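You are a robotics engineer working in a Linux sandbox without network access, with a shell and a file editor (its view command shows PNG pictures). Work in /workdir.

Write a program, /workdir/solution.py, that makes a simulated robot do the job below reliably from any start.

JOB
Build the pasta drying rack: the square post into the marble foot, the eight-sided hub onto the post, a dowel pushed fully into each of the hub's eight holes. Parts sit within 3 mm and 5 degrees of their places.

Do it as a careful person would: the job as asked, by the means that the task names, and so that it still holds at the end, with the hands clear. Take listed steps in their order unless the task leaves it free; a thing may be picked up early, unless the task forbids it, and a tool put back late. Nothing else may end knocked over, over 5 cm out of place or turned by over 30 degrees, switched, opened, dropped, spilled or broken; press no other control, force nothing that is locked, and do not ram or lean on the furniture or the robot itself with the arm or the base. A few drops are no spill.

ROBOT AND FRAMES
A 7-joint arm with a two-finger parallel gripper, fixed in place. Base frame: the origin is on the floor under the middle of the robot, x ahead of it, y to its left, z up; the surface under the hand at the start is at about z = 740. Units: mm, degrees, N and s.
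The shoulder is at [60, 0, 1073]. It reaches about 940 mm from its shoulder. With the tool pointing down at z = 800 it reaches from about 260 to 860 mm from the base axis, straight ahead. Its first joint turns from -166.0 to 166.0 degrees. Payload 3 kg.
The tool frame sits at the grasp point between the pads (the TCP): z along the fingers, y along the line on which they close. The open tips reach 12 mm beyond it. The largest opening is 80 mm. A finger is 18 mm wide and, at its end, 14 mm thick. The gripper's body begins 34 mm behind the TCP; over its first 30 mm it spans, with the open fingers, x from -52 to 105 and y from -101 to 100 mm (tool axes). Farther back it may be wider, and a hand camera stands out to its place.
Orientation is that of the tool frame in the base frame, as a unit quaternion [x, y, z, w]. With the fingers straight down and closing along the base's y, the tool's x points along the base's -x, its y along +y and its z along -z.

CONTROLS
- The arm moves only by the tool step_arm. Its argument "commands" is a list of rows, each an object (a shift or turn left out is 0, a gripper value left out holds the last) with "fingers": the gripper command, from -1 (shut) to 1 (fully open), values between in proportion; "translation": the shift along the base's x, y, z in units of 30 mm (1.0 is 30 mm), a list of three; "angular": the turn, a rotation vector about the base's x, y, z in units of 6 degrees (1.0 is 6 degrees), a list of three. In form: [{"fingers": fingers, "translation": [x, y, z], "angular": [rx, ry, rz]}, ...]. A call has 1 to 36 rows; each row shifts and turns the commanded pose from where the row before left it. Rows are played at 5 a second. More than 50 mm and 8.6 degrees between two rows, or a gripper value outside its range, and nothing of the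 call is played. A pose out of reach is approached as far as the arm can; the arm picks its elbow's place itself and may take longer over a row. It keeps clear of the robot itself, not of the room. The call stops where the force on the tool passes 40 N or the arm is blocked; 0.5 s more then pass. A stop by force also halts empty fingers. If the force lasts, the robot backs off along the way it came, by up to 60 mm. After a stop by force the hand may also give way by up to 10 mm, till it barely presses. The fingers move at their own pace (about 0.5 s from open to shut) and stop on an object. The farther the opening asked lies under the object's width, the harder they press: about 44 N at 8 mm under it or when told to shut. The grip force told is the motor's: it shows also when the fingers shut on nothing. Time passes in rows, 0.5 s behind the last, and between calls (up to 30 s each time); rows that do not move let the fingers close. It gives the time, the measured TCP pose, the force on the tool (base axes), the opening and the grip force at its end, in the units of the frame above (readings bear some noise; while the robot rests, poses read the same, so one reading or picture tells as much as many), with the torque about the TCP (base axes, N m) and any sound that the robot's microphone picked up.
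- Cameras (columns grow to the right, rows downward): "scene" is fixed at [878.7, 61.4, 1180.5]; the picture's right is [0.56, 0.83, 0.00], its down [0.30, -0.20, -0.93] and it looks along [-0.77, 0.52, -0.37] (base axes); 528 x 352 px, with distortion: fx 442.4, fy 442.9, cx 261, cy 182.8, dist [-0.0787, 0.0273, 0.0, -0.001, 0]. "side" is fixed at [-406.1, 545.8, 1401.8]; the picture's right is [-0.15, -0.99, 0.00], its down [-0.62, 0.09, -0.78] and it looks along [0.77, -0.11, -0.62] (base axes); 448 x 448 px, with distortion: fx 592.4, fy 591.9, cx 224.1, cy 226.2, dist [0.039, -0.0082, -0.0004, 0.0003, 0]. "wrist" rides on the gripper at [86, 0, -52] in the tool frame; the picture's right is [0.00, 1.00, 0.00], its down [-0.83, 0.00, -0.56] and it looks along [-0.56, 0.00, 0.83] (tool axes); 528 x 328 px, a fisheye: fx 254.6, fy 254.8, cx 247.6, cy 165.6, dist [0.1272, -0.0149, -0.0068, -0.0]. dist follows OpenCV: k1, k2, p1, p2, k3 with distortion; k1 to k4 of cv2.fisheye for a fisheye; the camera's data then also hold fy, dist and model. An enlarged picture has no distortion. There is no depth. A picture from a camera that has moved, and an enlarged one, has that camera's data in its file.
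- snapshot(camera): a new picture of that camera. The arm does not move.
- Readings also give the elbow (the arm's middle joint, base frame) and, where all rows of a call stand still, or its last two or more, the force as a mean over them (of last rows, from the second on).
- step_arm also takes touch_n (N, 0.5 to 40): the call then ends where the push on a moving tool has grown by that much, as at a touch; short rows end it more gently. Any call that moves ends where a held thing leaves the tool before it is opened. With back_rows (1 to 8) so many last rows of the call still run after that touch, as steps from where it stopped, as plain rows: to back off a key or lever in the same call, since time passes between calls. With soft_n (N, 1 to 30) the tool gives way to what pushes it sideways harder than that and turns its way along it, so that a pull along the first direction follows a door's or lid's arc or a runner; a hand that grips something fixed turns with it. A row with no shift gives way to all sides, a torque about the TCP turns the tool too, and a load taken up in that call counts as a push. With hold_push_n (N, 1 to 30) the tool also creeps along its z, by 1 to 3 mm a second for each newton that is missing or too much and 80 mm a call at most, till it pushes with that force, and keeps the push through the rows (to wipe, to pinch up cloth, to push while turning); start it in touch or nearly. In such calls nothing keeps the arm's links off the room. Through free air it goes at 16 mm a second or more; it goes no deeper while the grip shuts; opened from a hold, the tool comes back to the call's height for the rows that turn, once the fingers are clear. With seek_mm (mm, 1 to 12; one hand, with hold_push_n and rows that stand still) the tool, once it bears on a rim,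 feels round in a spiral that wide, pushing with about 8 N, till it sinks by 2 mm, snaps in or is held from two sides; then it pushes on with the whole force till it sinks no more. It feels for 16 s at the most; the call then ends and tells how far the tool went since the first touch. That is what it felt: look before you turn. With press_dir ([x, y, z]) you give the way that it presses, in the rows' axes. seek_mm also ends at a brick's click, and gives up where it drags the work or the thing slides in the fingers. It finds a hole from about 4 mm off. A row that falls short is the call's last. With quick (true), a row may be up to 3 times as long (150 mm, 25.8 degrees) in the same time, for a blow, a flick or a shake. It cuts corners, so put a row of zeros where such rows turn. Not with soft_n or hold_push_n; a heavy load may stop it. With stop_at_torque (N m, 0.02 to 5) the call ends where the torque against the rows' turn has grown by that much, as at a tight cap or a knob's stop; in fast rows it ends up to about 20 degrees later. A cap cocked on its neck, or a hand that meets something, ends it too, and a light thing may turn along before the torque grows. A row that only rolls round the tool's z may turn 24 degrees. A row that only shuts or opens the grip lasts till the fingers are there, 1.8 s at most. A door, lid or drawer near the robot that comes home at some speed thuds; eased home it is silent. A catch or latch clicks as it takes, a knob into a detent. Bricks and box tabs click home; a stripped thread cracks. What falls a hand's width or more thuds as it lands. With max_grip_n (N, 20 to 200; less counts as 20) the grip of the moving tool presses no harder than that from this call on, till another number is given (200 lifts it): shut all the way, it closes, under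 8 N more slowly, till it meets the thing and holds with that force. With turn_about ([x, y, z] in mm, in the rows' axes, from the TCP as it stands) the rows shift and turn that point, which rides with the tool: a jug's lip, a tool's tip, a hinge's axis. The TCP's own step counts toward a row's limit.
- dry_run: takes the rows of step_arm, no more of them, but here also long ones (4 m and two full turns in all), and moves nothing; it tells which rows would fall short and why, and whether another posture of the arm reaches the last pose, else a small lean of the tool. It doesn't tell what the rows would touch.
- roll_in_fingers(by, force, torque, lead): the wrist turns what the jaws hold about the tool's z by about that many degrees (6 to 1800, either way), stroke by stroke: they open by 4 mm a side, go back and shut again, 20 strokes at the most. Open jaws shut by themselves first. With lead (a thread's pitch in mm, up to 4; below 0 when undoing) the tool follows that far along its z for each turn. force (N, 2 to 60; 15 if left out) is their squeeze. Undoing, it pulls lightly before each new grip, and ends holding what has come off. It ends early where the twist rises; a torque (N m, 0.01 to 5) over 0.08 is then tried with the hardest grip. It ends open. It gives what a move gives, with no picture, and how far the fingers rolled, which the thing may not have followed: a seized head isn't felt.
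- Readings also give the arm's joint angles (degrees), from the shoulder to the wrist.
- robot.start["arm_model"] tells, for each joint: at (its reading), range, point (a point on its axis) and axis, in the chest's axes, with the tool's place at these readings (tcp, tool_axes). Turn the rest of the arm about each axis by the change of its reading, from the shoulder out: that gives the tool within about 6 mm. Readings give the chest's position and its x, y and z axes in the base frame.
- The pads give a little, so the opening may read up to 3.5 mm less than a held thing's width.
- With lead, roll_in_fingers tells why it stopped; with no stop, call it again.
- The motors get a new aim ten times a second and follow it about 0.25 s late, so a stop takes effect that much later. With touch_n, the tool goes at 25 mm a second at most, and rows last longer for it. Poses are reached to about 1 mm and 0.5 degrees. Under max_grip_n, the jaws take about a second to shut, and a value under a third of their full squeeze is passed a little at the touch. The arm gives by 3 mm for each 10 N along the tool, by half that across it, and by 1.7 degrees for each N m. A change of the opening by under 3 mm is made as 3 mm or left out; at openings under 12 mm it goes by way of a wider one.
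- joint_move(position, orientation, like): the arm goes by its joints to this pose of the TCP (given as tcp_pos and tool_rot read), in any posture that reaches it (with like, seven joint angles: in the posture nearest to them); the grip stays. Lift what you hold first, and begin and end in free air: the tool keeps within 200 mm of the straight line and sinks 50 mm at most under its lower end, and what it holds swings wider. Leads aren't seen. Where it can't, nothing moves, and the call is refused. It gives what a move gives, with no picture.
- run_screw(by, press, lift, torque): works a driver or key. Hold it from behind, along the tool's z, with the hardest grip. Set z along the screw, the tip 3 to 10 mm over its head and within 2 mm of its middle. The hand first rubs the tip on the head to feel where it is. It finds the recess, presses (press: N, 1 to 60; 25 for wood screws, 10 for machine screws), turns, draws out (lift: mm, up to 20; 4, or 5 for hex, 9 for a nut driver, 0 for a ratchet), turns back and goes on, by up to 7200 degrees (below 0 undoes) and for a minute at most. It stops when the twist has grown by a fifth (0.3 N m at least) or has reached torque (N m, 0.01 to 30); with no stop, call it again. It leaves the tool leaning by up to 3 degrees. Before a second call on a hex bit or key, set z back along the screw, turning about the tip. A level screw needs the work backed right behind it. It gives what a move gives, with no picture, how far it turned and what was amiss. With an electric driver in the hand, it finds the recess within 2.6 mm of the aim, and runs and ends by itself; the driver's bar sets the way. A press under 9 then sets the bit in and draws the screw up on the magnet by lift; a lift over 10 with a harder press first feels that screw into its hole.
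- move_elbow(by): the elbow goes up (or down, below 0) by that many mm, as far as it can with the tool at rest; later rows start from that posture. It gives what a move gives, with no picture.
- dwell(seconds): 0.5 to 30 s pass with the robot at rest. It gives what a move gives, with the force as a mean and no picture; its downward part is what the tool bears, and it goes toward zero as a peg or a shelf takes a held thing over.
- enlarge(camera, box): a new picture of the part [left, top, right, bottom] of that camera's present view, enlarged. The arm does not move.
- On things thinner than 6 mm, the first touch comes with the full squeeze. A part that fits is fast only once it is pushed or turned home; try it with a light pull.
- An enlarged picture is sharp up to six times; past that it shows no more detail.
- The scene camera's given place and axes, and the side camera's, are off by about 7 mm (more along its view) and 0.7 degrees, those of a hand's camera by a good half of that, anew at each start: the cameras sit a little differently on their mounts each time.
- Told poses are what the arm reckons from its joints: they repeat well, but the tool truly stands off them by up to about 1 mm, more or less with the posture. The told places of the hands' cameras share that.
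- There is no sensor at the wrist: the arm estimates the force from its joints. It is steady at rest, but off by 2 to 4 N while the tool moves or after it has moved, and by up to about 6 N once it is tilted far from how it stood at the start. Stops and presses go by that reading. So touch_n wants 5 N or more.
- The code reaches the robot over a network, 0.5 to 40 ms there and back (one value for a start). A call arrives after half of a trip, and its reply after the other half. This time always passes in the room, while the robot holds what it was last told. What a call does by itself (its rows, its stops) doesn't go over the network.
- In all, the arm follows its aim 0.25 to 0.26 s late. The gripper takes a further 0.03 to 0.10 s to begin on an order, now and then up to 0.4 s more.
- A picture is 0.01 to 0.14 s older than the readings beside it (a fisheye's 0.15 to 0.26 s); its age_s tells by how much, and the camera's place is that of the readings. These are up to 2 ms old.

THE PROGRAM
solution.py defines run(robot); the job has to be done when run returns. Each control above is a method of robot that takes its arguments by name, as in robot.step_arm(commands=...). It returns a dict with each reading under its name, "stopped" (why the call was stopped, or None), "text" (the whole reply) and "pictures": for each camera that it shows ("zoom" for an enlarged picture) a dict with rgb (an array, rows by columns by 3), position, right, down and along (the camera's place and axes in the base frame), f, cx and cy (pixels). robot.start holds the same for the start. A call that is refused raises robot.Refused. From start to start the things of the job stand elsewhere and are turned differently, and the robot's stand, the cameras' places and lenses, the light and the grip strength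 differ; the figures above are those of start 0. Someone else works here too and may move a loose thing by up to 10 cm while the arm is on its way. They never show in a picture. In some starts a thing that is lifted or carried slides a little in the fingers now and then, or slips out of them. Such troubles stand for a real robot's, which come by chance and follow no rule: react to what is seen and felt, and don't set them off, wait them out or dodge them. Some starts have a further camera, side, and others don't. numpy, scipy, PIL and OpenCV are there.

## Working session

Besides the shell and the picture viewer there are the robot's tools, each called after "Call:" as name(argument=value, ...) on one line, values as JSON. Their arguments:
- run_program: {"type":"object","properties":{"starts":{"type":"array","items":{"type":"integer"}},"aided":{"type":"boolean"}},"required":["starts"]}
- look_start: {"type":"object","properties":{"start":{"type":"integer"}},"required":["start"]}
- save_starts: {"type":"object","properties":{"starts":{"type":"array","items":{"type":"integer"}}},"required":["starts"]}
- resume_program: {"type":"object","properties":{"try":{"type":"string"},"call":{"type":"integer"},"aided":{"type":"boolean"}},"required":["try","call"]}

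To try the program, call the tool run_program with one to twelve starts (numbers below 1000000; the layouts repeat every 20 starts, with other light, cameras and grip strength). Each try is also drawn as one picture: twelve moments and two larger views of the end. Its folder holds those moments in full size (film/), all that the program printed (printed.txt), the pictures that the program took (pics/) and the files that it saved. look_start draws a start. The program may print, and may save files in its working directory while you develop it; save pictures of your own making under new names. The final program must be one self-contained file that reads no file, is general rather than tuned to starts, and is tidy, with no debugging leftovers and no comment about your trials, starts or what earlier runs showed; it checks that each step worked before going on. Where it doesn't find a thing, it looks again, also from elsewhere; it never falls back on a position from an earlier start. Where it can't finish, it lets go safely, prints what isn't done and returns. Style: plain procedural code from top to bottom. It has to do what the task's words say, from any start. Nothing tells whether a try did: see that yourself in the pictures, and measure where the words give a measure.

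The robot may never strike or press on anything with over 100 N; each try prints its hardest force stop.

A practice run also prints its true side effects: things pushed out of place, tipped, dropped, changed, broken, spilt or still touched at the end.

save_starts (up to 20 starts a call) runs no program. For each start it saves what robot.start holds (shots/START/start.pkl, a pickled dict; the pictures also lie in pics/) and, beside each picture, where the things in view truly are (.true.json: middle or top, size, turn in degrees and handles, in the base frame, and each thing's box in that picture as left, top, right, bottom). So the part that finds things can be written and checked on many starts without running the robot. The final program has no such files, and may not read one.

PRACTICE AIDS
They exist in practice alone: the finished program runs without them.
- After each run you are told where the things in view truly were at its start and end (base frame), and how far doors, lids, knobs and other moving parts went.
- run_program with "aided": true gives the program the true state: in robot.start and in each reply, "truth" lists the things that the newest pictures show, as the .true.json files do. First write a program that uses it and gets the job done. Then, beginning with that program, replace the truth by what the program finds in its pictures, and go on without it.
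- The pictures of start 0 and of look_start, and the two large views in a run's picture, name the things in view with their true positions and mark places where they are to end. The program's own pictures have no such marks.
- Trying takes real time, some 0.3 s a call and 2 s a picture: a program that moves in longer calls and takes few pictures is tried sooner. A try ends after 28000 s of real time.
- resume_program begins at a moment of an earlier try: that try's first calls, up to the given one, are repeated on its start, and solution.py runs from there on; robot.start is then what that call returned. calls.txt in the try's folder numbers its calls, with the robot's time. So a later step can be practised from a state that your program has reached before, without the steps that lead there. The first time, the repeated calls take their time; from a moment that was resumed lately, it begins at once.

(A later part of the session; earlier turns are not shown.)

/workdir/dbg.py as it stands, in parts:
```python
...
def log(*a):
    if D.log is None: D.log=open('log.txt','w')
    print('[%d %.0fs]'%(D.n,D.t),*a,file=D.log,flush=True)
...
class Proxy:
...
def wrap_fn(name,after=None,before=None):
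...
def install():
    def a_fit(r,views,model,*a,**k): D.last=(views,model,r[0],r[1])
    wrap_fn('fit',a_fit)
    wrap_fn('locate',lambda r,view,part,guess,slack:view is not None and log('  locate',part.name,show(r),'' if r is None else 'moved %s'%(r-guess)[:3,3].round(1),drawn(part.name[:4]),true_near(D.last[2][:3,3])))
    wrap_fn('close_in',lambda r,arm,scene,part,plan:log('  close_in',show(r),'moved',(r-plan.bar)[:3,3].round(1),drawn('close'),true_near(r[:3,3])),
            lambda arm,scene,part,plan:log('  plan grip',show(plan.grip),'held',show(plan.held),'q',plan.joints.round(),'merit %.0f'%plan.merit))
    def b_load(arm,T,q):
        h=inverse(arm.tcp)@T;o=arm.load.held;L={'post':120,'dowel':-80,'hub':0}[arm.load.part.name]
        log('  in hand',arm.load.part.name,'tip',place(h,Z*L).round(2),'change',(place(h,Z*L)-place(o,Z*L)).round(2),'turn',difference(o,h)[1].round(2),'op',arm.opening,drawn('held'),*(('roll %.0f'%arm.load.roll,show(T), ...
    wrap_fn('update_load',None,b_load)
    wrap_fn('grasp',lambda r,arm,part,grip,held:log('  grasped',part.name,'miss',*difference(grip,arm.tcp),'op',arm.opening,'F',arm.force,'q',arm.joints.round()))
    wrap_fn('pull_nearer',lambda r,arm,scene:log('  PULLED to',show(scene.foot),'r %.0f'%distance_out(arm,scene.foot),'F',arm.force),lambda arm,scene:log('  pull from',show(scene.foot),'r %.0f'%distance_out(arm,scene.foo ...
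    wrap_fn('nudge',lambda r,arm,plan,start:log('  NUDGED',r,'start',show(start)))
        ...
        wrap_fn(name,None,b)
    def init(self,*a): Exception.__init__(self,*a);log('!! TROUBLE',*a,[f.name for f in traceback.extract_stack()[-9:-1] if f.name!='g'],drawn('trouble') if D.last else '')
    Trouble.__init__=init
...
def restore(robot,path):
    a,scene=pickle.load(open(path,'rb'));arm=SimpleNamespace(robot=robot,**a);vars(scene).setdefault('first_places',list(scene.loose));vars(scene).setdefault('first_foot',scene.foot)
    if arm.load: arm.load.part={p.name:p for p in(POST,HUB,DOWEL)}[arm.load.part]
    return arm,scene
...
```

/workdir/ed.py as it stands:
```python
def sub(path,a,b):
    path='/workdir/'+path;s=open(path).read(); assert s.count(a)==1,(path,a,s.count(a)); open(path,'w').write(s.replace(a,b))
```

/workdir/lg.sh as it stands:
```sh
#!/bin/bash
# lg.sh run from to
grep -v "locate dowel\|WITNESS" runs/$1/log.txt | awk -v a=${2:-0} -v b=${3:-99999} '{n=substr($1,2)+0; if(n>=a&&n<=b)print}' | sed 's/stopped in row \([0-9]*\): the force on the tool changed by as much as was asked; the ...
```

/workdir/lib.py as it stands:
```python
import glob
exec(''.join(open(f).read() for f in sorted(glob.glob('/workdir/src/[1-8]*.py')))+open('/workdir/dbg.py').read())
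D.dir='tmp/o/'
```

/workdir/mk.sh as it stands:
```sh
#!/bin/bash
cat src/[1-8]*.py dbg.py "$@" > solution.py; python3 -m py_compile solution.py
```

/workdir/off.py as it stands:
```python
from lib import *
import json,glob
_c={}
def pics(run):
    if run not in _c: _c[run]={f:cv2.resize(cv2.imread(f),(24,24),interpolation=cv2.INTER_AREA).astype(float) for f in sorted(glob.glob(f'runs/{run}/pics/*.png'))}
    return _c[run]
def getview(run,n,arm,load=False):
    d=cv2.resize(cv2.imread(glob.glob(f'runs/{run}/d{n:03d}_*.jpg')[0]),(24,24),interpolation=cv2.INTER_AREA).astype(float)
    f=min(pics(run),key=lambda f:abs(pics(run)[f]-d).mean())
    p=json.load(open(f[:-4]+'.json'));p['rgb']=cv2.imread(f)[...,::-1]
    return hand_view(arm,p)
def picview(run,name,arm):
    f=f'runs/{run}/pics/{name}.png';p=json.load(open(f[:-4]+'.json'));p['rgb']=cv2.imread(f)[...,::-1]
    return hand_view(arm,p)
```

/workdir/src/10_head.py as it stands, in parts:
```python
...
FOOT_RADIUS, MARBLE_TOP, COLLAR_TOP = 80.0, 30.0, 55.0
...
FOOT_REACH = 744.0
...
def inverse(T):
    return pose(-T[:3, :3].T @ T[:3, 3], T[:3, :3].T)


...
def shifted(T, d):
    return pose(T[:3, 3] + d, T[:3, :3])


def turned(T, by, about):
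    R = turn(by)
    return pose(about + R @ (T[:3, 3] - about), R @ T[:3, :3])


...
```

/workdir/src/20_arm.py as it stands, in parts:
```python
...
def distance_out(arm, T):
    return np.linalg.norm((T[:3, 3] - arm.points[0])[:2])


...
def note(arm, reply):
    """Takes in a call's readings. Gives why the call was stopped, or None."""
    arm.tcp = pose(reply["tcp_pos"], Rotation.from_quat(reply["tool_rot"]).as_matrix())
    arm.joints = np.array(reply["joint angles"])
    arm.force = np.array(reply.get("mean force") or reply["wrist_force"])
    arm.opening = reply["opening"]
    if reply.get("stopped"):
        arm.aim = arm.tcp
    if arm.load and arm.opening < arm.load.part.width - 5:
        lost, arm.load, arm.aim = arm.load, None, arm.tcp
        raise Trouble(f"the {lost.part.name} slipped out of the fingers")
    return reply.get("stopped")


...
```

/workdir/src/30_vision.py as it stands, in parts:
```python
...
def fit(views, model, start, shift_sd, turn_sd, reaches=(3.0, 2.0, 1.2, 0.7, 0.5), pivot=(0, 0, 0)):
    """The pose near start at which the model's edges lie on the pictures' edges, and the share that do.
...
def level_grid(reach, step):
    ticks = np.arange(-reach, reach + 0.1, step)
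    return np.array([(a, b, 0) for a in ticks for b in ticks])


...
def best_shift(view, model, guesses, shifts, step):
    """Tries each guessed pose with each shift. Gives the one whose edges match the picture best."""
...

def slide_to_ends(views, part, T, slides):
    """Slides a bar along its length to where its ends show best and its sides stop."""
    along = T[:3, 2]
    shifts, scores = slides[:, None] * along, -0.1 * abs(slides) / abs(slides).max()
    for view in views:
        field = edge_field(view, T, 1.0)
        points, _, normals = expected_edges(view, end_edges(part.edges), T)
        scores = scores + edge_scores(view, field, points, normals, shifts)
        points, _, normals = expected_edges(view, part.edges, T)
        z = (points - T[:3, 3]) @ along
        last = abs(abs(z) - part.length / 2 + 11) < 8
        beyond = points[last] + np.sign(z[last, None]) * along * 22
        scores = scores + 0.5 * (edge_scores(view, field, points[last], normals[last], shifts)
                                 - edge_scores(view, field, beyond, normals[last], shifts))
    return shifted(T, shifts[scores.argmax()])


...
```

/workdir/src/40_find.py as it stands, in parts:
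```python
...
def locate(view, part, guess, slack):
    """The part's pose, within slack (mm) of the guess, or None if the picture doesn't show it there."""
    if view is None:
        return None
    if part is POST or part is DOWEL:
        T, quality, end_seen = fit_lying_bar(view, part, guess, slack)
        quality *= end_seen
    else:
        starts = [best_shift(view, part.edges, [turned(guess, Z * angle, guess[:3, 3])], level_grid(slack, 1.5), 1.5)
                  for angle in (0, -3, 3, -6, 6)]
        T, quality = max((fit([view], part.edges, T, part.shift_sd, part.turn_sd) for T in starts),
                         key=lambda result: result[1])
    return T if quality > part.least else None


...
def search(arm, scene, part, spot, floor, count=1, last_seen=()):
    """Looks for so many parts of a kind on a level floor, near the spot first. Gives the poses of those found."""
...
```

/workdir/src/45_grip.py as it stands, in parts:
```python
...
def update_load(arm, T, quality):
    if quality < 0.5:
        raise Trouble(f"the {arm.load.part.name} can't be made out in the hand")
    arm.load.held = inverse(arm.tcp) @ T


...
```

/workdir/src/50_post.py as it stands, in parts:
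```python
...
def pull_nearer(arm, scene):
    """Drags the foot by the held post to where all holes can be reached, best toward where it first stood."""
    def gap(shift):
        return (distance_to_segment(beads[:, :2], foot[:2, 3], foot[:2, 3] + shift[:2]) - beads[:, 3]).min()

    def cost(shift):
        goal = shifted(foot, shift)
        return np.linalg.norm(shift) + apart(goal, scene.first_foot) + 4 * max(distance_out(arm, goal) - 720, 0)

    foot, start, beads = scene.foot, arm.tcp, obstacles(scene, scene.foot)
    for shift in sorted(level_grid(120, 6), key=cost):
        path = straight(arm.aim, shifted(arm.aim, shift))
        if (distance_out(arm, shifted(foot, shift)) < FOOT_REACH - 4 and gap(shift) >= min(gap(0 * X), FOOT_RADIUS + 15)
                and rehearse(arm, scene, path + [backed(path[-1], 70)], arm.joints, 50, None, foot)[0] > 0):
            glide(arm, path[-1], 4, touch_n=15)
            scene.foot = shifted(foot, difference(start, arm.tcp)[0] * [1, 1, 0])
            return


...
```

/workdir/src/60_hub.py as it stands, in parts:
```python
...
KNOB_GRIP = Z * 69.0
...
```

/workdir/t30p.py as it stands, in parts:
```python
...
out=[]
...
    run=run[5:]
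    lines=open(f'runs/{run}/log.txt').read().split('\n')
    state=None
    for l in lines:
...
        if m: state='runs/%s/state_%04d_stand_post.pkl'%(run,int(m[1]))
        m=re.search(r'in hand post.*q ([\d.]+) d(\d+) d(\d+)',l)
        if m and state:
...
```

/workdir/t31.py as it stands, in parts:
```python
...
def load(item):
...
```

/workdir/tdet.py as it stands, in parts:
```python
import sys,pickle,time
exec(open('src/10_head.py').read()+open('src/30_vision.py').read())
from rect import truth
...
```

View /workdir/tmp/m.jpg

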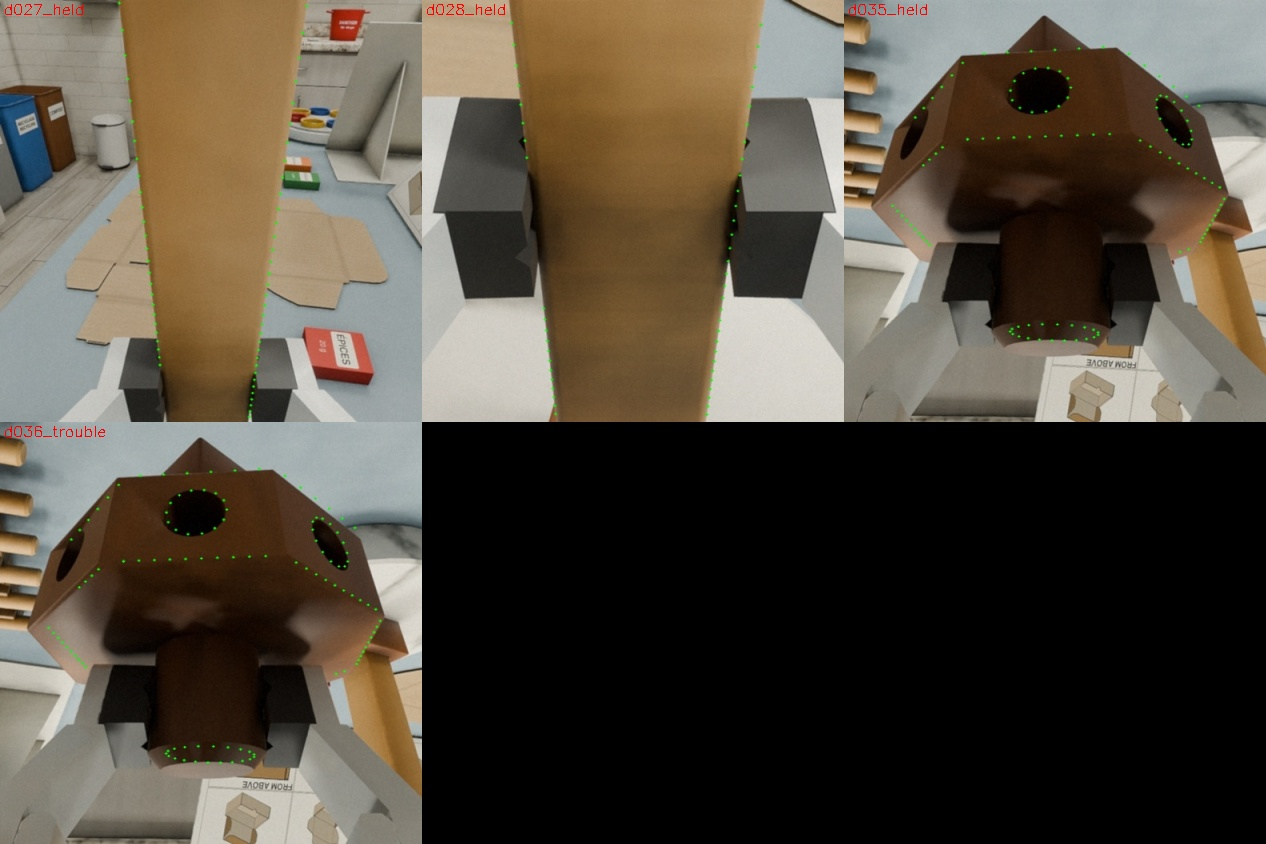

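```bash
cd /workdir; cat > t35.py <<'EOF'
from off import *
import re
def vec(s): return np.array([float(x) for x in s.replace(',',' ').split()])
rows=[]
for run in sorted(glob.glob('runs/0[23][0248]_*')):
    L=open(run+'/log.txt').read().split('\n');run=run[5:]
    if int(run[:3])<22: continue
    for i,l in enumerate(L):
        m=re.match(r'\[(\d+) \d+s\] == stand_post',l)
        if not m: continue
        f=None;n=0;pr=0;fin=None;st=None
        for k in L[i+1:i+120]:
            if '==' in k: break
            a=re.search(r'locate foot \[(.*?)\].*moved \[(.*?)\] q ([\d.]+) d(\d+)',k)
            if a: f=a
            n+='in hand post' in k; pr+=bool(re.search(r'pressed [\d.]+ 3 ',k))
            a=re.search(r'pressed [\d.]+ 20 \[(.*?)\]',k)
            if a: fin=vec(a[1])
            a=re.search(r'with the post \[(.*?)\]',k)
            if a: st=vec(a[1])
        if f and fin is not None and st is not None:
            try: arm,scene=restore(None,'runs/%s/state_%04d_stand_post.pkl'%(run,int(m[1])))
            except Exception: continue
            v=getview(run,int(f[4]),arm);p=vec(f[1]);ray=p+Z*55-v.camera[:3,3]
            c=p+ray*(scene.table-p[2])/ray[2]
            print(run,'dz %.1f'%(p[2]-scene.table),'moved',vec(f[2])[:2],'q',f[3],'looks',n,'twists',pr,'| fin-meas',(fin-p)[:2].round(1),'fin-corr',(fin-c)[:2].round(1),'| st-meas',(st-p)[:2].round(1),'st-corr',(st-c)[:2].round(1))
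EOF
python3 t35.py
```

```text
024_start22 dz -0.8 moved [0.1 0.8] q 0.96 looks 1 twists 1 | fin-meas [-1.1  0.4] fin-corr [-1.2  1. ] | st-meas [-0.1 -0.3] st-corr [-0.2  0.3]
024_start24 dz -1.6 moved [0.1 0.7] q 0.94 looks 1 twists 0 | fin-meas [-0.6  0.5] fin-corr [-0.8  1.4] | st-meas [ 0.3 -1.3] st-corr [ 0.1 -0.4]
024_start25 dz -2.9 moved [1.1 3.3] q 0.85 looks 1 twists 0 | fin-meas [1.  0.6] fin-corr [1.3 2.9] | st-meas [ 0.2 -1.7] st-corr [0.5 0.6]
024_start27 dz -0.7 moved [-0.8  0.7] q 0.94 looks 1 twists 0 | fin-meas [1. 1.] fin-corr [1.1 1.5] | st-meas [ 0.3 -0.3] st-corr [0.4 0.2]
024_start29 dz -2.6 moved [ 0.4 -1.4] q 0.89 looks 1 twists 0 | fin-meas [1.3 0.5] fin-corr [1.9 2.5] | st-meas [-0.4 -1.3] st-corr [0.2 0.7]
024_start30 dz -1.6 moved [1.3 0.7] q 0.90 looks 1 twists 1 | fin-meas [-0.4 -0.8] fin-corr [-0.2  0.4] | st-meas [-0.7 -1.2] st-corr [-0.5 -0. ]
028_start28 dz -2.7 moved [0.2 2.7] q 0.93 looks 1 twists 3 | fin-meas [0.2 0.3] fin-corr [-0.2  2. ] | st-meas [-2.   0.5] st-corr [-2.4  2.2]
028_start33 dz -4.2 moved [0.1 3.9] q 0.87 looks 4 twists 22 | fin-meas [-0.6 -1. ] fin-corr [-1.2  2.2] | st-meas [ 0.5 -2.8] st-corr [-0.1  0.4]
028_start34 dz -2.2 moved [0.7 1.4] q 0.94 looks 1 twists 1 | fin-meas [0.1 0.2] fin-corr [-0.1  1.8] | st-meas [ 0.  -1.5] st-corr [-0.2  0.1]
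028_start35 dz -2.1 moved [-0.5  0.7] q 0.93 looks 1 twists 5 | fin-meas [-0.1  0.3] fin-corr [-0.7  2. ] | st-meas [ 0.8 -1.2] st-corr [0.2 0.5]
028_start36 dz -1.3 moved [0.3 1. ] q 0.94 looks 1 twists 0 | fin-meas [-0.2  0. ] fin-corr [-0.6  0.7] | st-meas [ 0.7 -1.1] st-corr [ 0.3 -0.4]
028_start37 dz -0.9 moved [1.2 1.4] q 0.91 looks 4 twists 33 | fin-meas [-2.3 -0.7] fin-corr [-2.2 -0. ] | st-meas [ 0.1 -0.4] st-corr [0.2 0.3]
028_start38 dz -1.4 moved [0.6 0.7] q 0.97 looks 1 twists 4 | fin-meas [0.2 0.3] fin-corr [0.5 1.2] | st-meas [-0.2  0.5] st-corr [0.1 1.4]
030_start40 dz -2.0 moved [ 0.9 -0.1] q 0.89 looks 1 twists 5 | fin-meas [-0.2  0.8] fin-corr [-0.2  2. ] | st-meas [-0.6 -0.3] st-corr [-0.6  0.9]
030_start41 dz -2.0 moved [0.6 1.4] q 0.93 looks 1 twists 4 | fin-meas [-0.7  0.2] fin-corr [-0.7  1.7] | st-meas [ 0.1 -2. ] st-corr [ 0.1 -0.5]
030_start42 dz -2.7 moved [0.7 1.3] q 0.92 looks 1 twists 3 | fin-meas [-0.1  0.4] fin-corr [0.1 1.9] | st-meas [ 1.4 -0.6] st-corr [1.6 0.9]
030_start43 dz -0.4 moved [-0.1  0. ] q 0.93 looks 1 twists 0 | fin-meas [-0.4  0.6] fin-corr [-0.4  0.9] | st-meas [0.4 0.3] st-corr [0.4 0.6]
030_start44 dz -0.2 moved [1.6 0.6] q 0.91 looks 1 twists 0 | fin-meas [ 0.2 -0.8] fin-corr [ 0.2 -0.7] | st-meas [ 0.6 -1.4] st-corr [ 0.6 -1.3]
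030_start45 dz -1.8 moved [-0.2  0.3] q 0.96 looks 1 twists 0 | fin-meas [0.  0.9] fin-corr [0.3 2.2] | st-meas [ 0.  -0.9] st-corr [0.3 0.4]
030_start46 dz -1.5 moved [0.7 1.5] q 0.93 looks 1 twists 0 | fin-meas [-0.6 -0.1] fin-corr [-0.4  1. ] | st-meas [-0.9 -0.9] st-corr [-0.7  0.2]
030_start47 dz 0.5 moved [1.9 0.8] q 0.90 looks 1 twists 0 | fin-meas [-1.2  0.1] fin-corr [-1.2 -0.3] | st-meas [ 0.7 -1.7] st-corr [ 0.7 -2.1]
030_start48 dz -1.8 moved [-0.   0.6] q 0.91 looks 1 twists 0 | fin-meas [-0.3  0.7] fin-corr [-0.6  2. ] | st-meas [-0.4 -0.9] st-corr [-0.7  0.4]
030_start49 dz -1.3 moved [1.6 0.7] q 0.90 looks 1 twists 1 | fin-meas [-0.2  0.5] fin-corr [-0.2  1.4] | st-meas [-0.1 -0.7] st-corr [-0.1  0.2]
032_start49 dz -1.8 moved [0.6 0.5] q 0.95 looks 1 twists 0 | fin-meas [1.4 0.8] fin-corr [2.8 1.3] | st-meas [-0.6  0.4] st-corr [0.8 0.9]
032_start50 dz -2.3 moved [-0.6  1.3] q 0.92 looks 1 twists 5 | fin-meas [ 0.6 -0.2] fin-corr [0.5 1.8] | st-meas [ 0.4 -1.8] st-corr [0.3 0.2]
032_start51 dz -0.9 moved [0.2 0. ] q 0.93 looks 1 twists 4 | fin-meas [-0.4  0.8] fin-corr [-0.4  1.5] | st-meas [-0.1 -0.4] st-corr [-0.1  0.3]
032_start52 dz 0.1 moved [0.1 0.7] q 0.92 looks 1 twists 1 | fin-meas [0.1 0.8] fin-corr [0.1 0.8] | st-meas [-0.3  0. ] st-corr [-0.3 -0. ]
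032_start53 dz -1.5 moved [-0.2 -0.2] q 0.92 looks 3 twists 29 | fin-meas [1.  1.5] fin-corr [0.7 2.4] | st-meas [ 0.5 -0.3] st-corr [0.2 0.6]
032_start54 dz -1.6 moved [0.8 0.7] q 0.97 looks 1 twists 4 | fin-meas [-0.9  0.9] fin-corr [-0.6  2.2] | st-meas [ 0. -1.] st-corr [0.3 0.3]
032_start55 dz -2.8 moved [-0.9 -1.4] q 0.90 looks 2 twists 19 | fin-meas [1.5 2.2] fin-corr [3.5 2.8] | st-meas [-0.6  0.3] st-corr [1.4 0.9]
032_start56 dz -2.1 moved [0.4 2.8] q 0.89 looks 4 twists 33 | fin-meas [-0.7 -1.6] fin-corr [-1.4 -0.1] | st-meas [-0.2 -2.4] st-corr [-0.9 -0.9]
032_start57 dz -0.8 moved [0.9 3.9] q 0.86 looks 4 twists 21 | fin-meas [-2.2 -2. ] fin-corr [-2.1 -1.4] | st-meas [-0.9 -3.1] st-corr [-0.8 -2.5]
032_start58 dz -2.9 moved [1.1 1.7] q 0.92 looks 4 twists 39 | fin-meas [-2.6 -1.3] fin-corr [-2.3  0.9] | st-meas [-113.3   19.8] st-corr [-113.   22.]
032_start59 dz -0.8 moved [-0.   0.6] q 0.94 looks 1 twists 5 | fin-meas [-0.4  0.6] fin-corr [-0.4  1.2] | st-meas [-0.4 -1.1] st-corr [-0.4 -0.5]
```

```bash
cd /workdir; cat > t36.py <<'EOF'
from off import *
import re,sys
def old(arm,view):
    T = arm.tcp @ arm.load.held
    swings = [turned(T, arm.tcp[:3, 1] * angle, arm.tcp[:3, 3]) for angle in (0, -3, 3, -6, 6, -9, 9)]
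    T = best_shift(view, hub_edges, swings, level_grid(6, 1.5) @ arm.tcp[:3, [0, 2, 1]].T, 1.0)
    return fit([view], hub_edges, T, 3, 3, (2.0, 1.2, 0.7, 0.5, 0.3), KNOB_GRIP)
def new(arm,view):
    before = arm.tcp @ arm.load.held
    shifts = level_grid(6, 1.5) @ arm.tcp[:3, [0, 2, 1]].T
    starts = [best_shift(view, hub_edges, [turned(before, arm.tcp[:3, 1] * angle, arm.tcp[:3, 3])], shifts, 1.0) for angle in (0, -3, 3, -6, 6, -9, 9)]
    return max((fit([view], hub_edges, T, 3, 3, (2.0, 1.2, 0.7, 0.5, 0.3), KNOB_GRIP) for T in [before]+starts),key=lambda r:r[1])
g=np.random.default_rng(0)
runs=[r[5:] for r in sorted(glob.glob('runs/0[23][028]_*')) if int(r[5:8])>=28]
for run in runs[int(sys.argv[1])::2]:
    t=open(f'runs/{run}/log.txt').read()
    m=re.search(r'\[(\d+) \d+s\] == mount_hub',t);ds=re.findall(r'in hand hub.*q ([\d.]+) d(\d+)',t)
    if not m or not ds: continue
    arm,scene=restore(None,'runs/%s/state_%04d_mount_hub.pkl'%(run,int(m[1])))
    view=getview(run,int(ds[0][1]),arm);view.beads=view.beads[:0];arm.tcp=view.tcp;h0=arm.load.held
    perts=[(0,0,0)]+[(g.uniform(-6,6),g.uniform(-2,2),g.uniform(-3,3)) for _ in range(4)]
    out=[]
    for f in (old,new):
        tips=[]
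        for sw,dx,dz in perts:
            arm.load.held=shifted(turned(h0,Y*sw,np.zeros(3)),X*dx+Z*dz)
            T,q=f(arm,view);tips.append(np.r_[(inverse(arm.tcp)@T-h0)[:3,3],q])
        tips=np.array(tips);out.append('%s first %s spread %s q %.2f..%.2f'%(f.__name__,tips[0,:3].round(1),np.ptp(tips[:,:3],axis=0).round(1),tips[:,3].min(),tips[:,3].max()))
    print(run,*out,flush=True)
EOF
(python3 t36.py 0 > tmp/a0.txt &  python3 t36.py 1 > tmp/a1.txt; wait); cat tmp/a0.txt tmp/a1.txt
```

```text
028_start28 old first [ 0.  0. -0.] spread [0.6 0.1 0.3] q 0.71..0.80 new first [ 0.  0. -0.] spread [0. 0. 0.] q 0.80..0.81
028_start33 old first [0.2 0.3 0.1] spread [0.5 0.4 0.2] q 0.66..0.67 new first [0.2 0.3 0.1] spread [0.6 0.4 0.2] q 0.66..0.67
028_start35 old first [ 0. -0.  0.] spread [0. 0. 0.] q 0.64..0.69 new first [-0.2  0.1  0.1] spread [0.5 0.5 0.1] q 0.69..0.72
028_start37 old first [-0.  0. -0.] spread [0.1 0.  0. ] q 0.86..0.88 new first [-0.  0. -0.] spread [0.1 0.  0. ] q 0.87..0.89
030_start40 old first [ 0.   0.1 -0. ] spread [0. 0. 0.] q 0.82..0.83 new first [ 0.  0. -0.] spread [0.3 0.2 0.1] q 0.83..0.85
030_start42 old first [ 0.  0. -0.] spread [0.2 0.1 0.1] q 0.78..0.85 new first [ 0.  0. -0.] spread [0.3 0.1 0.1] q 0.84..0.89
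030_start44 old first [0.1 0.1 0. ] spread [0. 0. 0.] q 0.74..0.76 new first [-0.6  0.4  0.1] spread [0.7 0.5 0.1] q 0.74..0.81
030_start46 old first [ 0. -0. -0.] spread [0. 0. 0.] q 0.64..0.65 new first [ 0. -0. -0.] spread [0.4 0.4 0.3] q 0.64..0.75
030_start48 old first [-0.1 -0.   0. ] spread [0.1 0.  0. ] q 0.79..0.80 new first [ 0.3  0.2 -0.1] spread [0.1 0.1 0. ] q 0.81..0.83
032_start49 old first [-0.  0.  0.] spread [0. 0. 0.] q 0.71..0.71 new first [-0.  0.  0.] spread [0.3 0.7 0.2] q 0.71..0.80
032_start51 old first [ 0.   0.1 -0. ] spread [0.1 0.1 0. ] q 0.82..0.86 new first [ 0.1 -0.  -0. ] spread [0.1 0.1 0. ] q 0.85..0.87
032_start53 old first [ 0.1  0.  -0. ] spread [0.1 0.1 0.1] q 0.68..0.72 new first [-0.  0. -0.] spread [0.3 0.4 0.2] q 0.71..0.77
032_start55 old first [ 0.3  0.7 -0.1] spread [0.2 0.7 0.1] q 0.68..0.74 new first [ 0.2  0.7 -0.1] spread [0.4 0.7 0.1] q 0.72..0.75
032_start57 old first [ 0.3 -0.  -0.1] spread [0.2 0.  0.1] q 0.74..0.78 new first [ 0.1  0.  -0. ] spread [0.3 0.1 0.1] q 0.75..0.79
032_start59 old first [-0.  -0.1 -0. ] spread [0.1 0.1 0. ] q 0.77..0.82 new first [-0.  -0.1 -0. ] spread [0.1 0.1 0. ] q 0.78..0.82
028_start34 old first [-0.  0.  0.] spread [0.1 0.  0. ] q 0.74..0.76 new first [-0.  0.  0.] spread [0.1 0.  0. ] q 0.75..0.78
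028_start36 old first [-0.  -0.4 -0.3] spread [0. 0. 0.] q 0.83..0.85 new first [-0.  -0.4 -0.3] spread [0.1 0.  0. ] q 0.83..0.85
028_start38 old first [-0.  0. -0.] spread [0. 0. 0.] q 0.76..0.76 new first [ 0.1 -0.3  0.3] spread [0.1 0.4 0.3] q 0.76..0.76
030_start41 old first [-0. -0.  0.] spread [0. 0. 0.] q 0.68..0.68 new first [-0. -0.  0.] spread [0.1 0.  0. ] q 0.68..0.69
030_start43 old first [ 0.  0. -0.] spread [0. 0. 0.] q 0.85..0.87 new first [ 0.  0. -0.] spread [0. 0. 0.] q 0.85..0.87
030_start45 old first [-0.2  0.2  0. ] spread [0.8 0.2 0.2] q 0.73..0.89 new first [-0.2  0.2  0. ] spread [0.8 0.2 0.2] q 0.73..0.89
030_start47 old first [-0. -0. -0.] spread [0.1 0.1 0. ] q 0.66..0.67 new first [-0. -0. -0.] spread [0.3 0.4 0. ] q 0.66..0.72
030_start49 old first [-0.  -0.   0.1] spread [0. 0. 0.] q 0.70..0.71 new first [-0.1 -0.   0.1] spread [0.1 0.  0. ] q 0.71..0.72
032_start50 old first [-0.  0. -0.] spread [0. 0. 0.] q 0.69..0.70 new first [-0.  0. -0.] spread [0.4 0.3 0.1] q 0.69..0.76
032_start52 old first [0. 0. 0.] spread [0. 0. 0.] q 0.84..0.86 new first [0. 0. 0.] spread [0. 0. 0.] q 0.84..0.86
032_start54 old first [-0.  0.  0.] spread [0.  0.1 0.1] q 0.69..0.70 new first [ 0.2 -0.2  0.1] spread [0.7 0.5 0.1] q 0.69..0.76
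032_start56 old first [0.5 0.4 0.1] spread [0.2 0.  0.1] q 0.76..0.79 new first [0.5 0.4 0.1] spread [0.6 0.4 0.2] q 0.77..0.79
032_start58 old first [-1.4  1.7  3.8] spread [1.  3.5 3.7] q 0.45..0.70 new first [-2.6 -1.2  0.6] spread [1.  0.7 0.6] q 0.62..0.71
```

```bash
cd /workdir; cat > tmp/e.py <<'EOF'
from ed import sub
sub('src/40_find.py','''        starts = [best_shift(view, part.edges, [turned(guess, Z * angle, guess[:3, 3])], level_grid(slack, 1.5), 1.5)
                  for angle in (0, -3, 3, -6, 6)]
        T, quality = max((fit([view], part.edges, T, part.shift_sd, part.turn_sd) for T in starts),
                         key=lambda result: result[1])
''','''        guesses = [turned(guess, Z * angle, guess[:3, 3]) for angle in (0, -3, 3, -6, 6)]
        T, quality = best_fit(view, part.edges, guesses, level_grid(slack, 1.5), 1.5, part.shift_sd, part.turn_sd)
''')
sub('src/30_vision.py','''def slide_to_ends(''','''def best_fit(view, model, guesses, shifts, step, *fit_options):
    """Fits from each guessed pose with its best shift. Gives the best of these fits."""
    starts = [best_shift(view, model, [T], shifts, step) for T in guesses]
    return max((fit([view], model, T, *fit_options) for T in starts), key=lambda result: result[1])


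def slide_to_ends(''')
sub('src/60_hub.py','''    T = best_shift(view, hub_edges, swings, level_grid(6, 1.5) @ arm.tcp[:3, [0, 2, 1]].T, 1.0)
    update_load(arm, *fit([view], hub_edges, T, 3, 3, (2.0, 1.2, 0.7, 0.5, 0.3), KNOB_GRIP))
''','''    slides = level_grid(6, 1.5) @ arm.tcp[:3, [0, 2, 1]].T
    update_load(arm, *best_fit(view, hub_edges, swings, slides, 1.0, 3, 3, (2.0, 1.2, 0.7, 0.5, 0.3), KNOB_GRIP))
''')
sub('src/50_post.py','''        if (distance_out(arm, shifted(foot, shift)) < FOOT_REACH - 4 and gap(shift) >= min(gap(0 * X), FOOT_RADIUS + 15)
''','''        if (distance_out(arm, shifted(foot, shift)) < FOOT_REACH - 4 and gap(shift) >= min(gap(0 * X), FOOT_RADIUS + 15)
''')
sub('dbg.py','''    wrap_fn('fit',a_fit)
''','''    wrap_fn('fit',a_fit)
    wrap_fn('best_fit',lambda r,view,model,*a:a_fit(r,[view],model))
''')
EOF
PYTHONPATH=$PYTHONPATH:. python3 tmp/e.py; awk 'length>120{print FILENAME": "FNR}' src/*.py
sed -i 's/for T in \[before\]+starts/for T in starts/; s/^for run in runs.*/for run in ["032_start58","030_start45"]:/' t36.py; python3 t36.py 0; W=170 ./lg.sh 032_start54 0 130 | grep -v jump | head -30; grep -c "locate dowel None" runs/03[02]_*/log.txt | tr '\n' ' '
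```

```text
032_start58 old first [-1.4  1.7  3.8] spread [2.6 3.1 3.2] q 0.43..0.70 new first [-2.6 -1.2  0.6] spread [0.8 1.  0.6] q 0.59..0.70
030_start45 old first [-0.2  0.2  0. ] spread [0.2 0.3 0.1] q 0.72..0.84 new first [-0.2  0.2  0. ] spread [0.5 0.2 0.1] q 0.73..0.85
[0 0s] == survey cpu 0
[5 10s]   locate foot [301.2 639.6 737.5] z[0.0, -0.002, 1.0] x39.5 moved [ 0.2 -1.9  2.2] q 0.95 d001 
[9 15s]   locate foot [299.9 638.5 739.3] z[0.0, -0.002, 1.0] x39.5 moved [-1.3 -1.1  1.8] q 1.00 d002 
[11 17s]   locate foot [299.7 639.  738.2] z[0.0, -0.005, 1.0] x39.5 moved [-0.2  0.5 -1.1] q 0.97 d003 
[13 20s]   locate foot [305.2 643.1 737.4] z[-0.001, -0.002, 1.0] x39.6 moved [ 5.5  4.1 -0.8] q 0.91 d004 
[19 32s]   locate foot [314.4 635.7 737.1] z[-0.001, -0.005, 1.0] x39.4 moved [ 9.2 -7.4 -0.3] q 0.92 d005 
[21 35s]   locate foot [308.9 629.3 739.6] z[-0.001, -0.004, 1.0] x39.6 moved [-5.5 -6.4  2.4] q 0.89 d006 
[23 38s]   locate foot [313.9 634.2 736.6] z[-0.002, -0.002, 1.0] x39.4 moved [ 5.   4.9 -3. ] q 0.86 d007 
[25 40s]   locate foot [314.5 633.7 736.7] z[-0.002, 0.001, 1.0] x39.5 moved [ 0.6 -0.5  0.1] q 0.92 d008 
[25 40s]   mount [ 6.39  0.37 -1.41] [-0.1   0.28 -0.46] foot [306.5 635.7 739.5] z[0.0, 0.0, 1.0] x40.0 misfit 0.55 
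[31 50s]   locate post [464.2 681.7 751.5] z[-0.783, 0.622, -0.004] x67.8 moved [-0.4 -2.  -0. ] q 0.99 d009 
[33 50s]   locate hub [204.2 514.9 738.6] z[-0.003, 0.001, 1.0] x19.0 moved [ 0.5 -1.8 -0.1] q 0.99 d010 
[110 72s] == pick_post cpu 10
[110 72s]   plan grip [428.3 709.  760.3] z[0.068, 0.08, -0.995] x141.5 held [-45.   0.   9.] z[-1.0, 0.0, 0.0] x180.0 q [ 66.  44.  -2.  91.   0.  39. 103.] merit 17
[117 93s]   close_in [464.5 683.  751. ] z[-0.783, 0.622, -0.002] x-137.4 moved [ 0.3  1.4 -0.5] q 0.95 d077 d078 
[122 101s]   grasped post miss [-0.12  0.34  0.19] [-0.14  0.18  0.24] op 24.0 F [-0.92 -0.58  1.4 ] q [ 65.  70.  -3.  55.   2.  48. 101.]
[125 103s]   in hand post tip [-164.73   -0.65    7.47] change [ 0.58 -0.65 -1.47] turn [-0.4  -0.04  0.03] op 24.0 q 0.88 d079 d080 roll -6 [463.7 682.9 791.8] z[0.785, 
[127 108s] == stand_post cpu 12
runs/030_start40/log.txt:17 runs/030_start41/log.txt:5 runs/030_start42/log.txt:5 runs/030_start43/log.txt:3 runs/030_start44/log.txt:19 runs/030_start45/log.txt:21 runs/030_start46/log.txt:9 runs/030_start47/log.txt:22 runs/030_start48/log.txt:5 runs/030_start49/log.txt:50 runs/032_start49/log.txt:1 runs/032_start50/log.txt:20 runs/032_start51/log.txt:3 runs/032_start52/log.txt:19 runs/032_start53/log.txt:2 runs/032_start54/log.txt:198 runs/032_start55/log.txt:2 runs/032_start56/log.txt:7 runs/032_start57/log.txt:21 runs/032_start58/log.txt:2 runs/032_start59/log.txt:17 
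```

```bash
cd /workdir; grep "locate dowel" runs/032_start54/log.txt | head -68 | awk '{ if ($5=="None") printf "%s N %s %s | ", $1,$7,$8; else print "\n"$0}' | cut -c1-900; ls runs/032_start54/pics | grep wrist.png | sort -n | head -20 | tr '\n' ' '
```

```text
[35 50s]   locate dowel [509.1 535.4 756.6] z[-0.803, 0.596, -0.004] x143.4 moved [ 2.5 -0.4 -0.9] q 0.95 d011 

[36 50s]   locate dowel [407.8 397.9 755.8] z[-0.804, 0.594, -0.006] x143.5 moved [-0.7 -1.8 -1.7] q 0.89 d012 

[37 50s]   locate dowel [489.1 507.8 755.6] z[-0.803, 0.596, -0.009] x143.4 moved [ 0.6  0.1 -1.9] q 0.91 d013 

[38 50s]   locate dowel [468.4 480.6 757. ] z[-0.803, 0.595, -0.002] x143.6 moved [-0.1 -1.1 -0.6] q 0.92 d014 

[39 50s]   locate dowel [387.4 369.9 754.4] z[-0.803, 0.596, 0.0] x-36.5 moved [ 12.8 -13.8  -3.1] q 0.91 d015 

[40 50s]   locate dowel [429.9 423.2 751.9] z[-0.802, 0.597, 0.006] x-36.6 moved [ 1.4 -0.5 -5.6] q 0.88 d016 
[41 N -0.43 d017 | [42 N -0.51 d018 | [43 N -0.00 d019 | [44 N -0.67 d020 | [45 N 0.00 d021 | [46 N 0.00 d022 | [47 N -0.46 d023 | [48 N -0.20 d024 | [49 N 0.00 d025 | [50 N 0.58 d026 | [51 N -0.21 d027 | [52 N -0.49 d028 | [53 N -0.49 d029 | [54 N -0.50 d030 | [55 N 0.57 d031 | [56 N 0.57 d032 | [57 N 0.40 d033 | [58 N 0.49 d034 | [61 N 0.68 d035 | [62 N 0.51 d036 | 
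[63 57s]   locate dowel [447.9 453.5 757. ] z[-0.803, 0.596, -0.006] x143.4 moved [ 1.   1.1 -0.5] q 0.87 d037 
[64 N 0.00 d038 | [65 N 0.00 d039 | [66 N -0.00 d040 | [67 N 0.00 d041 | [68 N -0.38 d042 | [69 N -0.42 d043 | [70 N 0.00 d044 | [71 N -0.57 d045 | [72 N -0.53 d046 | [73 N -0.00 d047 | [74 N 0.42 d048 | [75 N 0.42 d049 | [76 N -0.43 d050 | [77 N -0.49 d051 | [78 N -0.43 d052 | [79 N 0.35 d053 | [80 N -0.51 d054 | [81 N -0.27 d055 | [82 N -0.31 d056 | 
[87 65s]   locate dowel [510.7 535.2 755.8] z[-0.802, 0.597, -0.007] x143.4 moved [12.7 -7.6 -1.7] q 0.94 d057 

[88 65s]   locate dowel [408.3 398.5 757.3] z[-0.803, 0.596, -0.006] x143.4 moved [ 14.3 -12.3  -0.3] q 0.90 d058 

[89 65s]   locate dowel [489.  508.2 757.7] z[-0.803, 0.596, -0.005] x143.4 moved [13.  -8.6  0.2] q 0.94 d059 

[90 65s]   locate dowel [468.9 480.9 757.3] z[-0.803, 0.596, -0.004] x143.4 moved [14.9 -9.9 -0.2] q 0.91 d060 
[91 N 0.00 d061 | [92 N -0.00 d062 | [93 N -0.41 d063 | [94 N -0.00 d064 | [95 N -0.53 d065 | [96 N -0.48 d066 | [97 N -0.32 d067 | [98 N -0.51 d068 | [99 N -0.55 d069 | [100 N -0.46 d070 | [101 N -0.44 d071 | [102 N 0.27 d072 | [103 N -0.52 d073 | [104 N -0.43 d074 | [105 N -0.24 d075 | 
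[110 72s]   locate dowel [367.2 343.8 756.4] z[-0.803, 0.596, 0.0] x-38.1 moved [ 0.2 -1.4 -1.1] q 0.91 d076 
[566 N 0.57 d175 | [567 N 0.00 d176 | 
000_wrist.png 005_wrist.png 037_wrist.png 039_wrist.png 041_wrist.png 068_wrist.png 096_wrist.png 120_wrist.png 593_wrist.png 617_wrist.png 633_wrist.png 652_wrist.png 657_wrist.png 681_wrist.png 699_wrist.png 719_wrist.png 725_wrist.png 749_wrist.png 767_wrist.png 786_wrist.png 
```

```bash
cd /workdir; for f in runs/0[23]*/log.txt; do if ! grep -q "TEST DROP" $f; then grep -H "slipped" $f | sed 's/runs.//; s/.log.txt:/ /; s/!! TROUBLE//; s/ out of the fingers//' | cut -c1-150; fi; done; ./mk.sh; ls drops.txt resume.txt
```

```text
023_start12 [367 537s]  the dowel slipped ['run', 'run', 'build', 'insert_dowel', 'travel', 'jump', 'note'] q 0.11 d104 d105
023_start18 [96 145s]  the hub slipped ['build', 'pick_hub', 'move', 'glide', 'note'] q 0.85 d028
023_start21 [142 211s]  the dowel slipped ['build', 'pick_dowel', 'rise', 'move', 'glide', 'note'] q 0.95 d041 d042
023_start9 [59 81s]  the post slipped ['run', 'build', 'pick_post', 'move', 'glide', 'note'] q 0.98 d024 d025
024_start24 [395 598s]  the dowel slipped ['pick_dowel', 'rise', 'move', 'glide', 'glide', 'note'] q 0.94 d088 d089
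030_start46 [62 76s]  the post slipped ['build', 'pick_post', 'rise', 'move', 'glide', 'note'] q -0.94 d028 d029
032_start56 [235 340s]  the dowel slipped ['build', 'pick_dowel', 'rise', 'move', 'glide', 'note'] q 0.94 d049 d050
032_start56 [412 598s]  the dowel slipped ['run', 'build', 'pick_dowel', 'move', 'glide', 'note'] q 0.95 d096 d097
032_start59 [239 313s]  the hub slipped ['look_at_post_top', 'travel', 'rise', 'move', 'glide', 'note'] q 0.69 d086ls: cannot access 'drops.txt': No such file or directory
ls: cannot access 'resume.txt': No such file or directory
```

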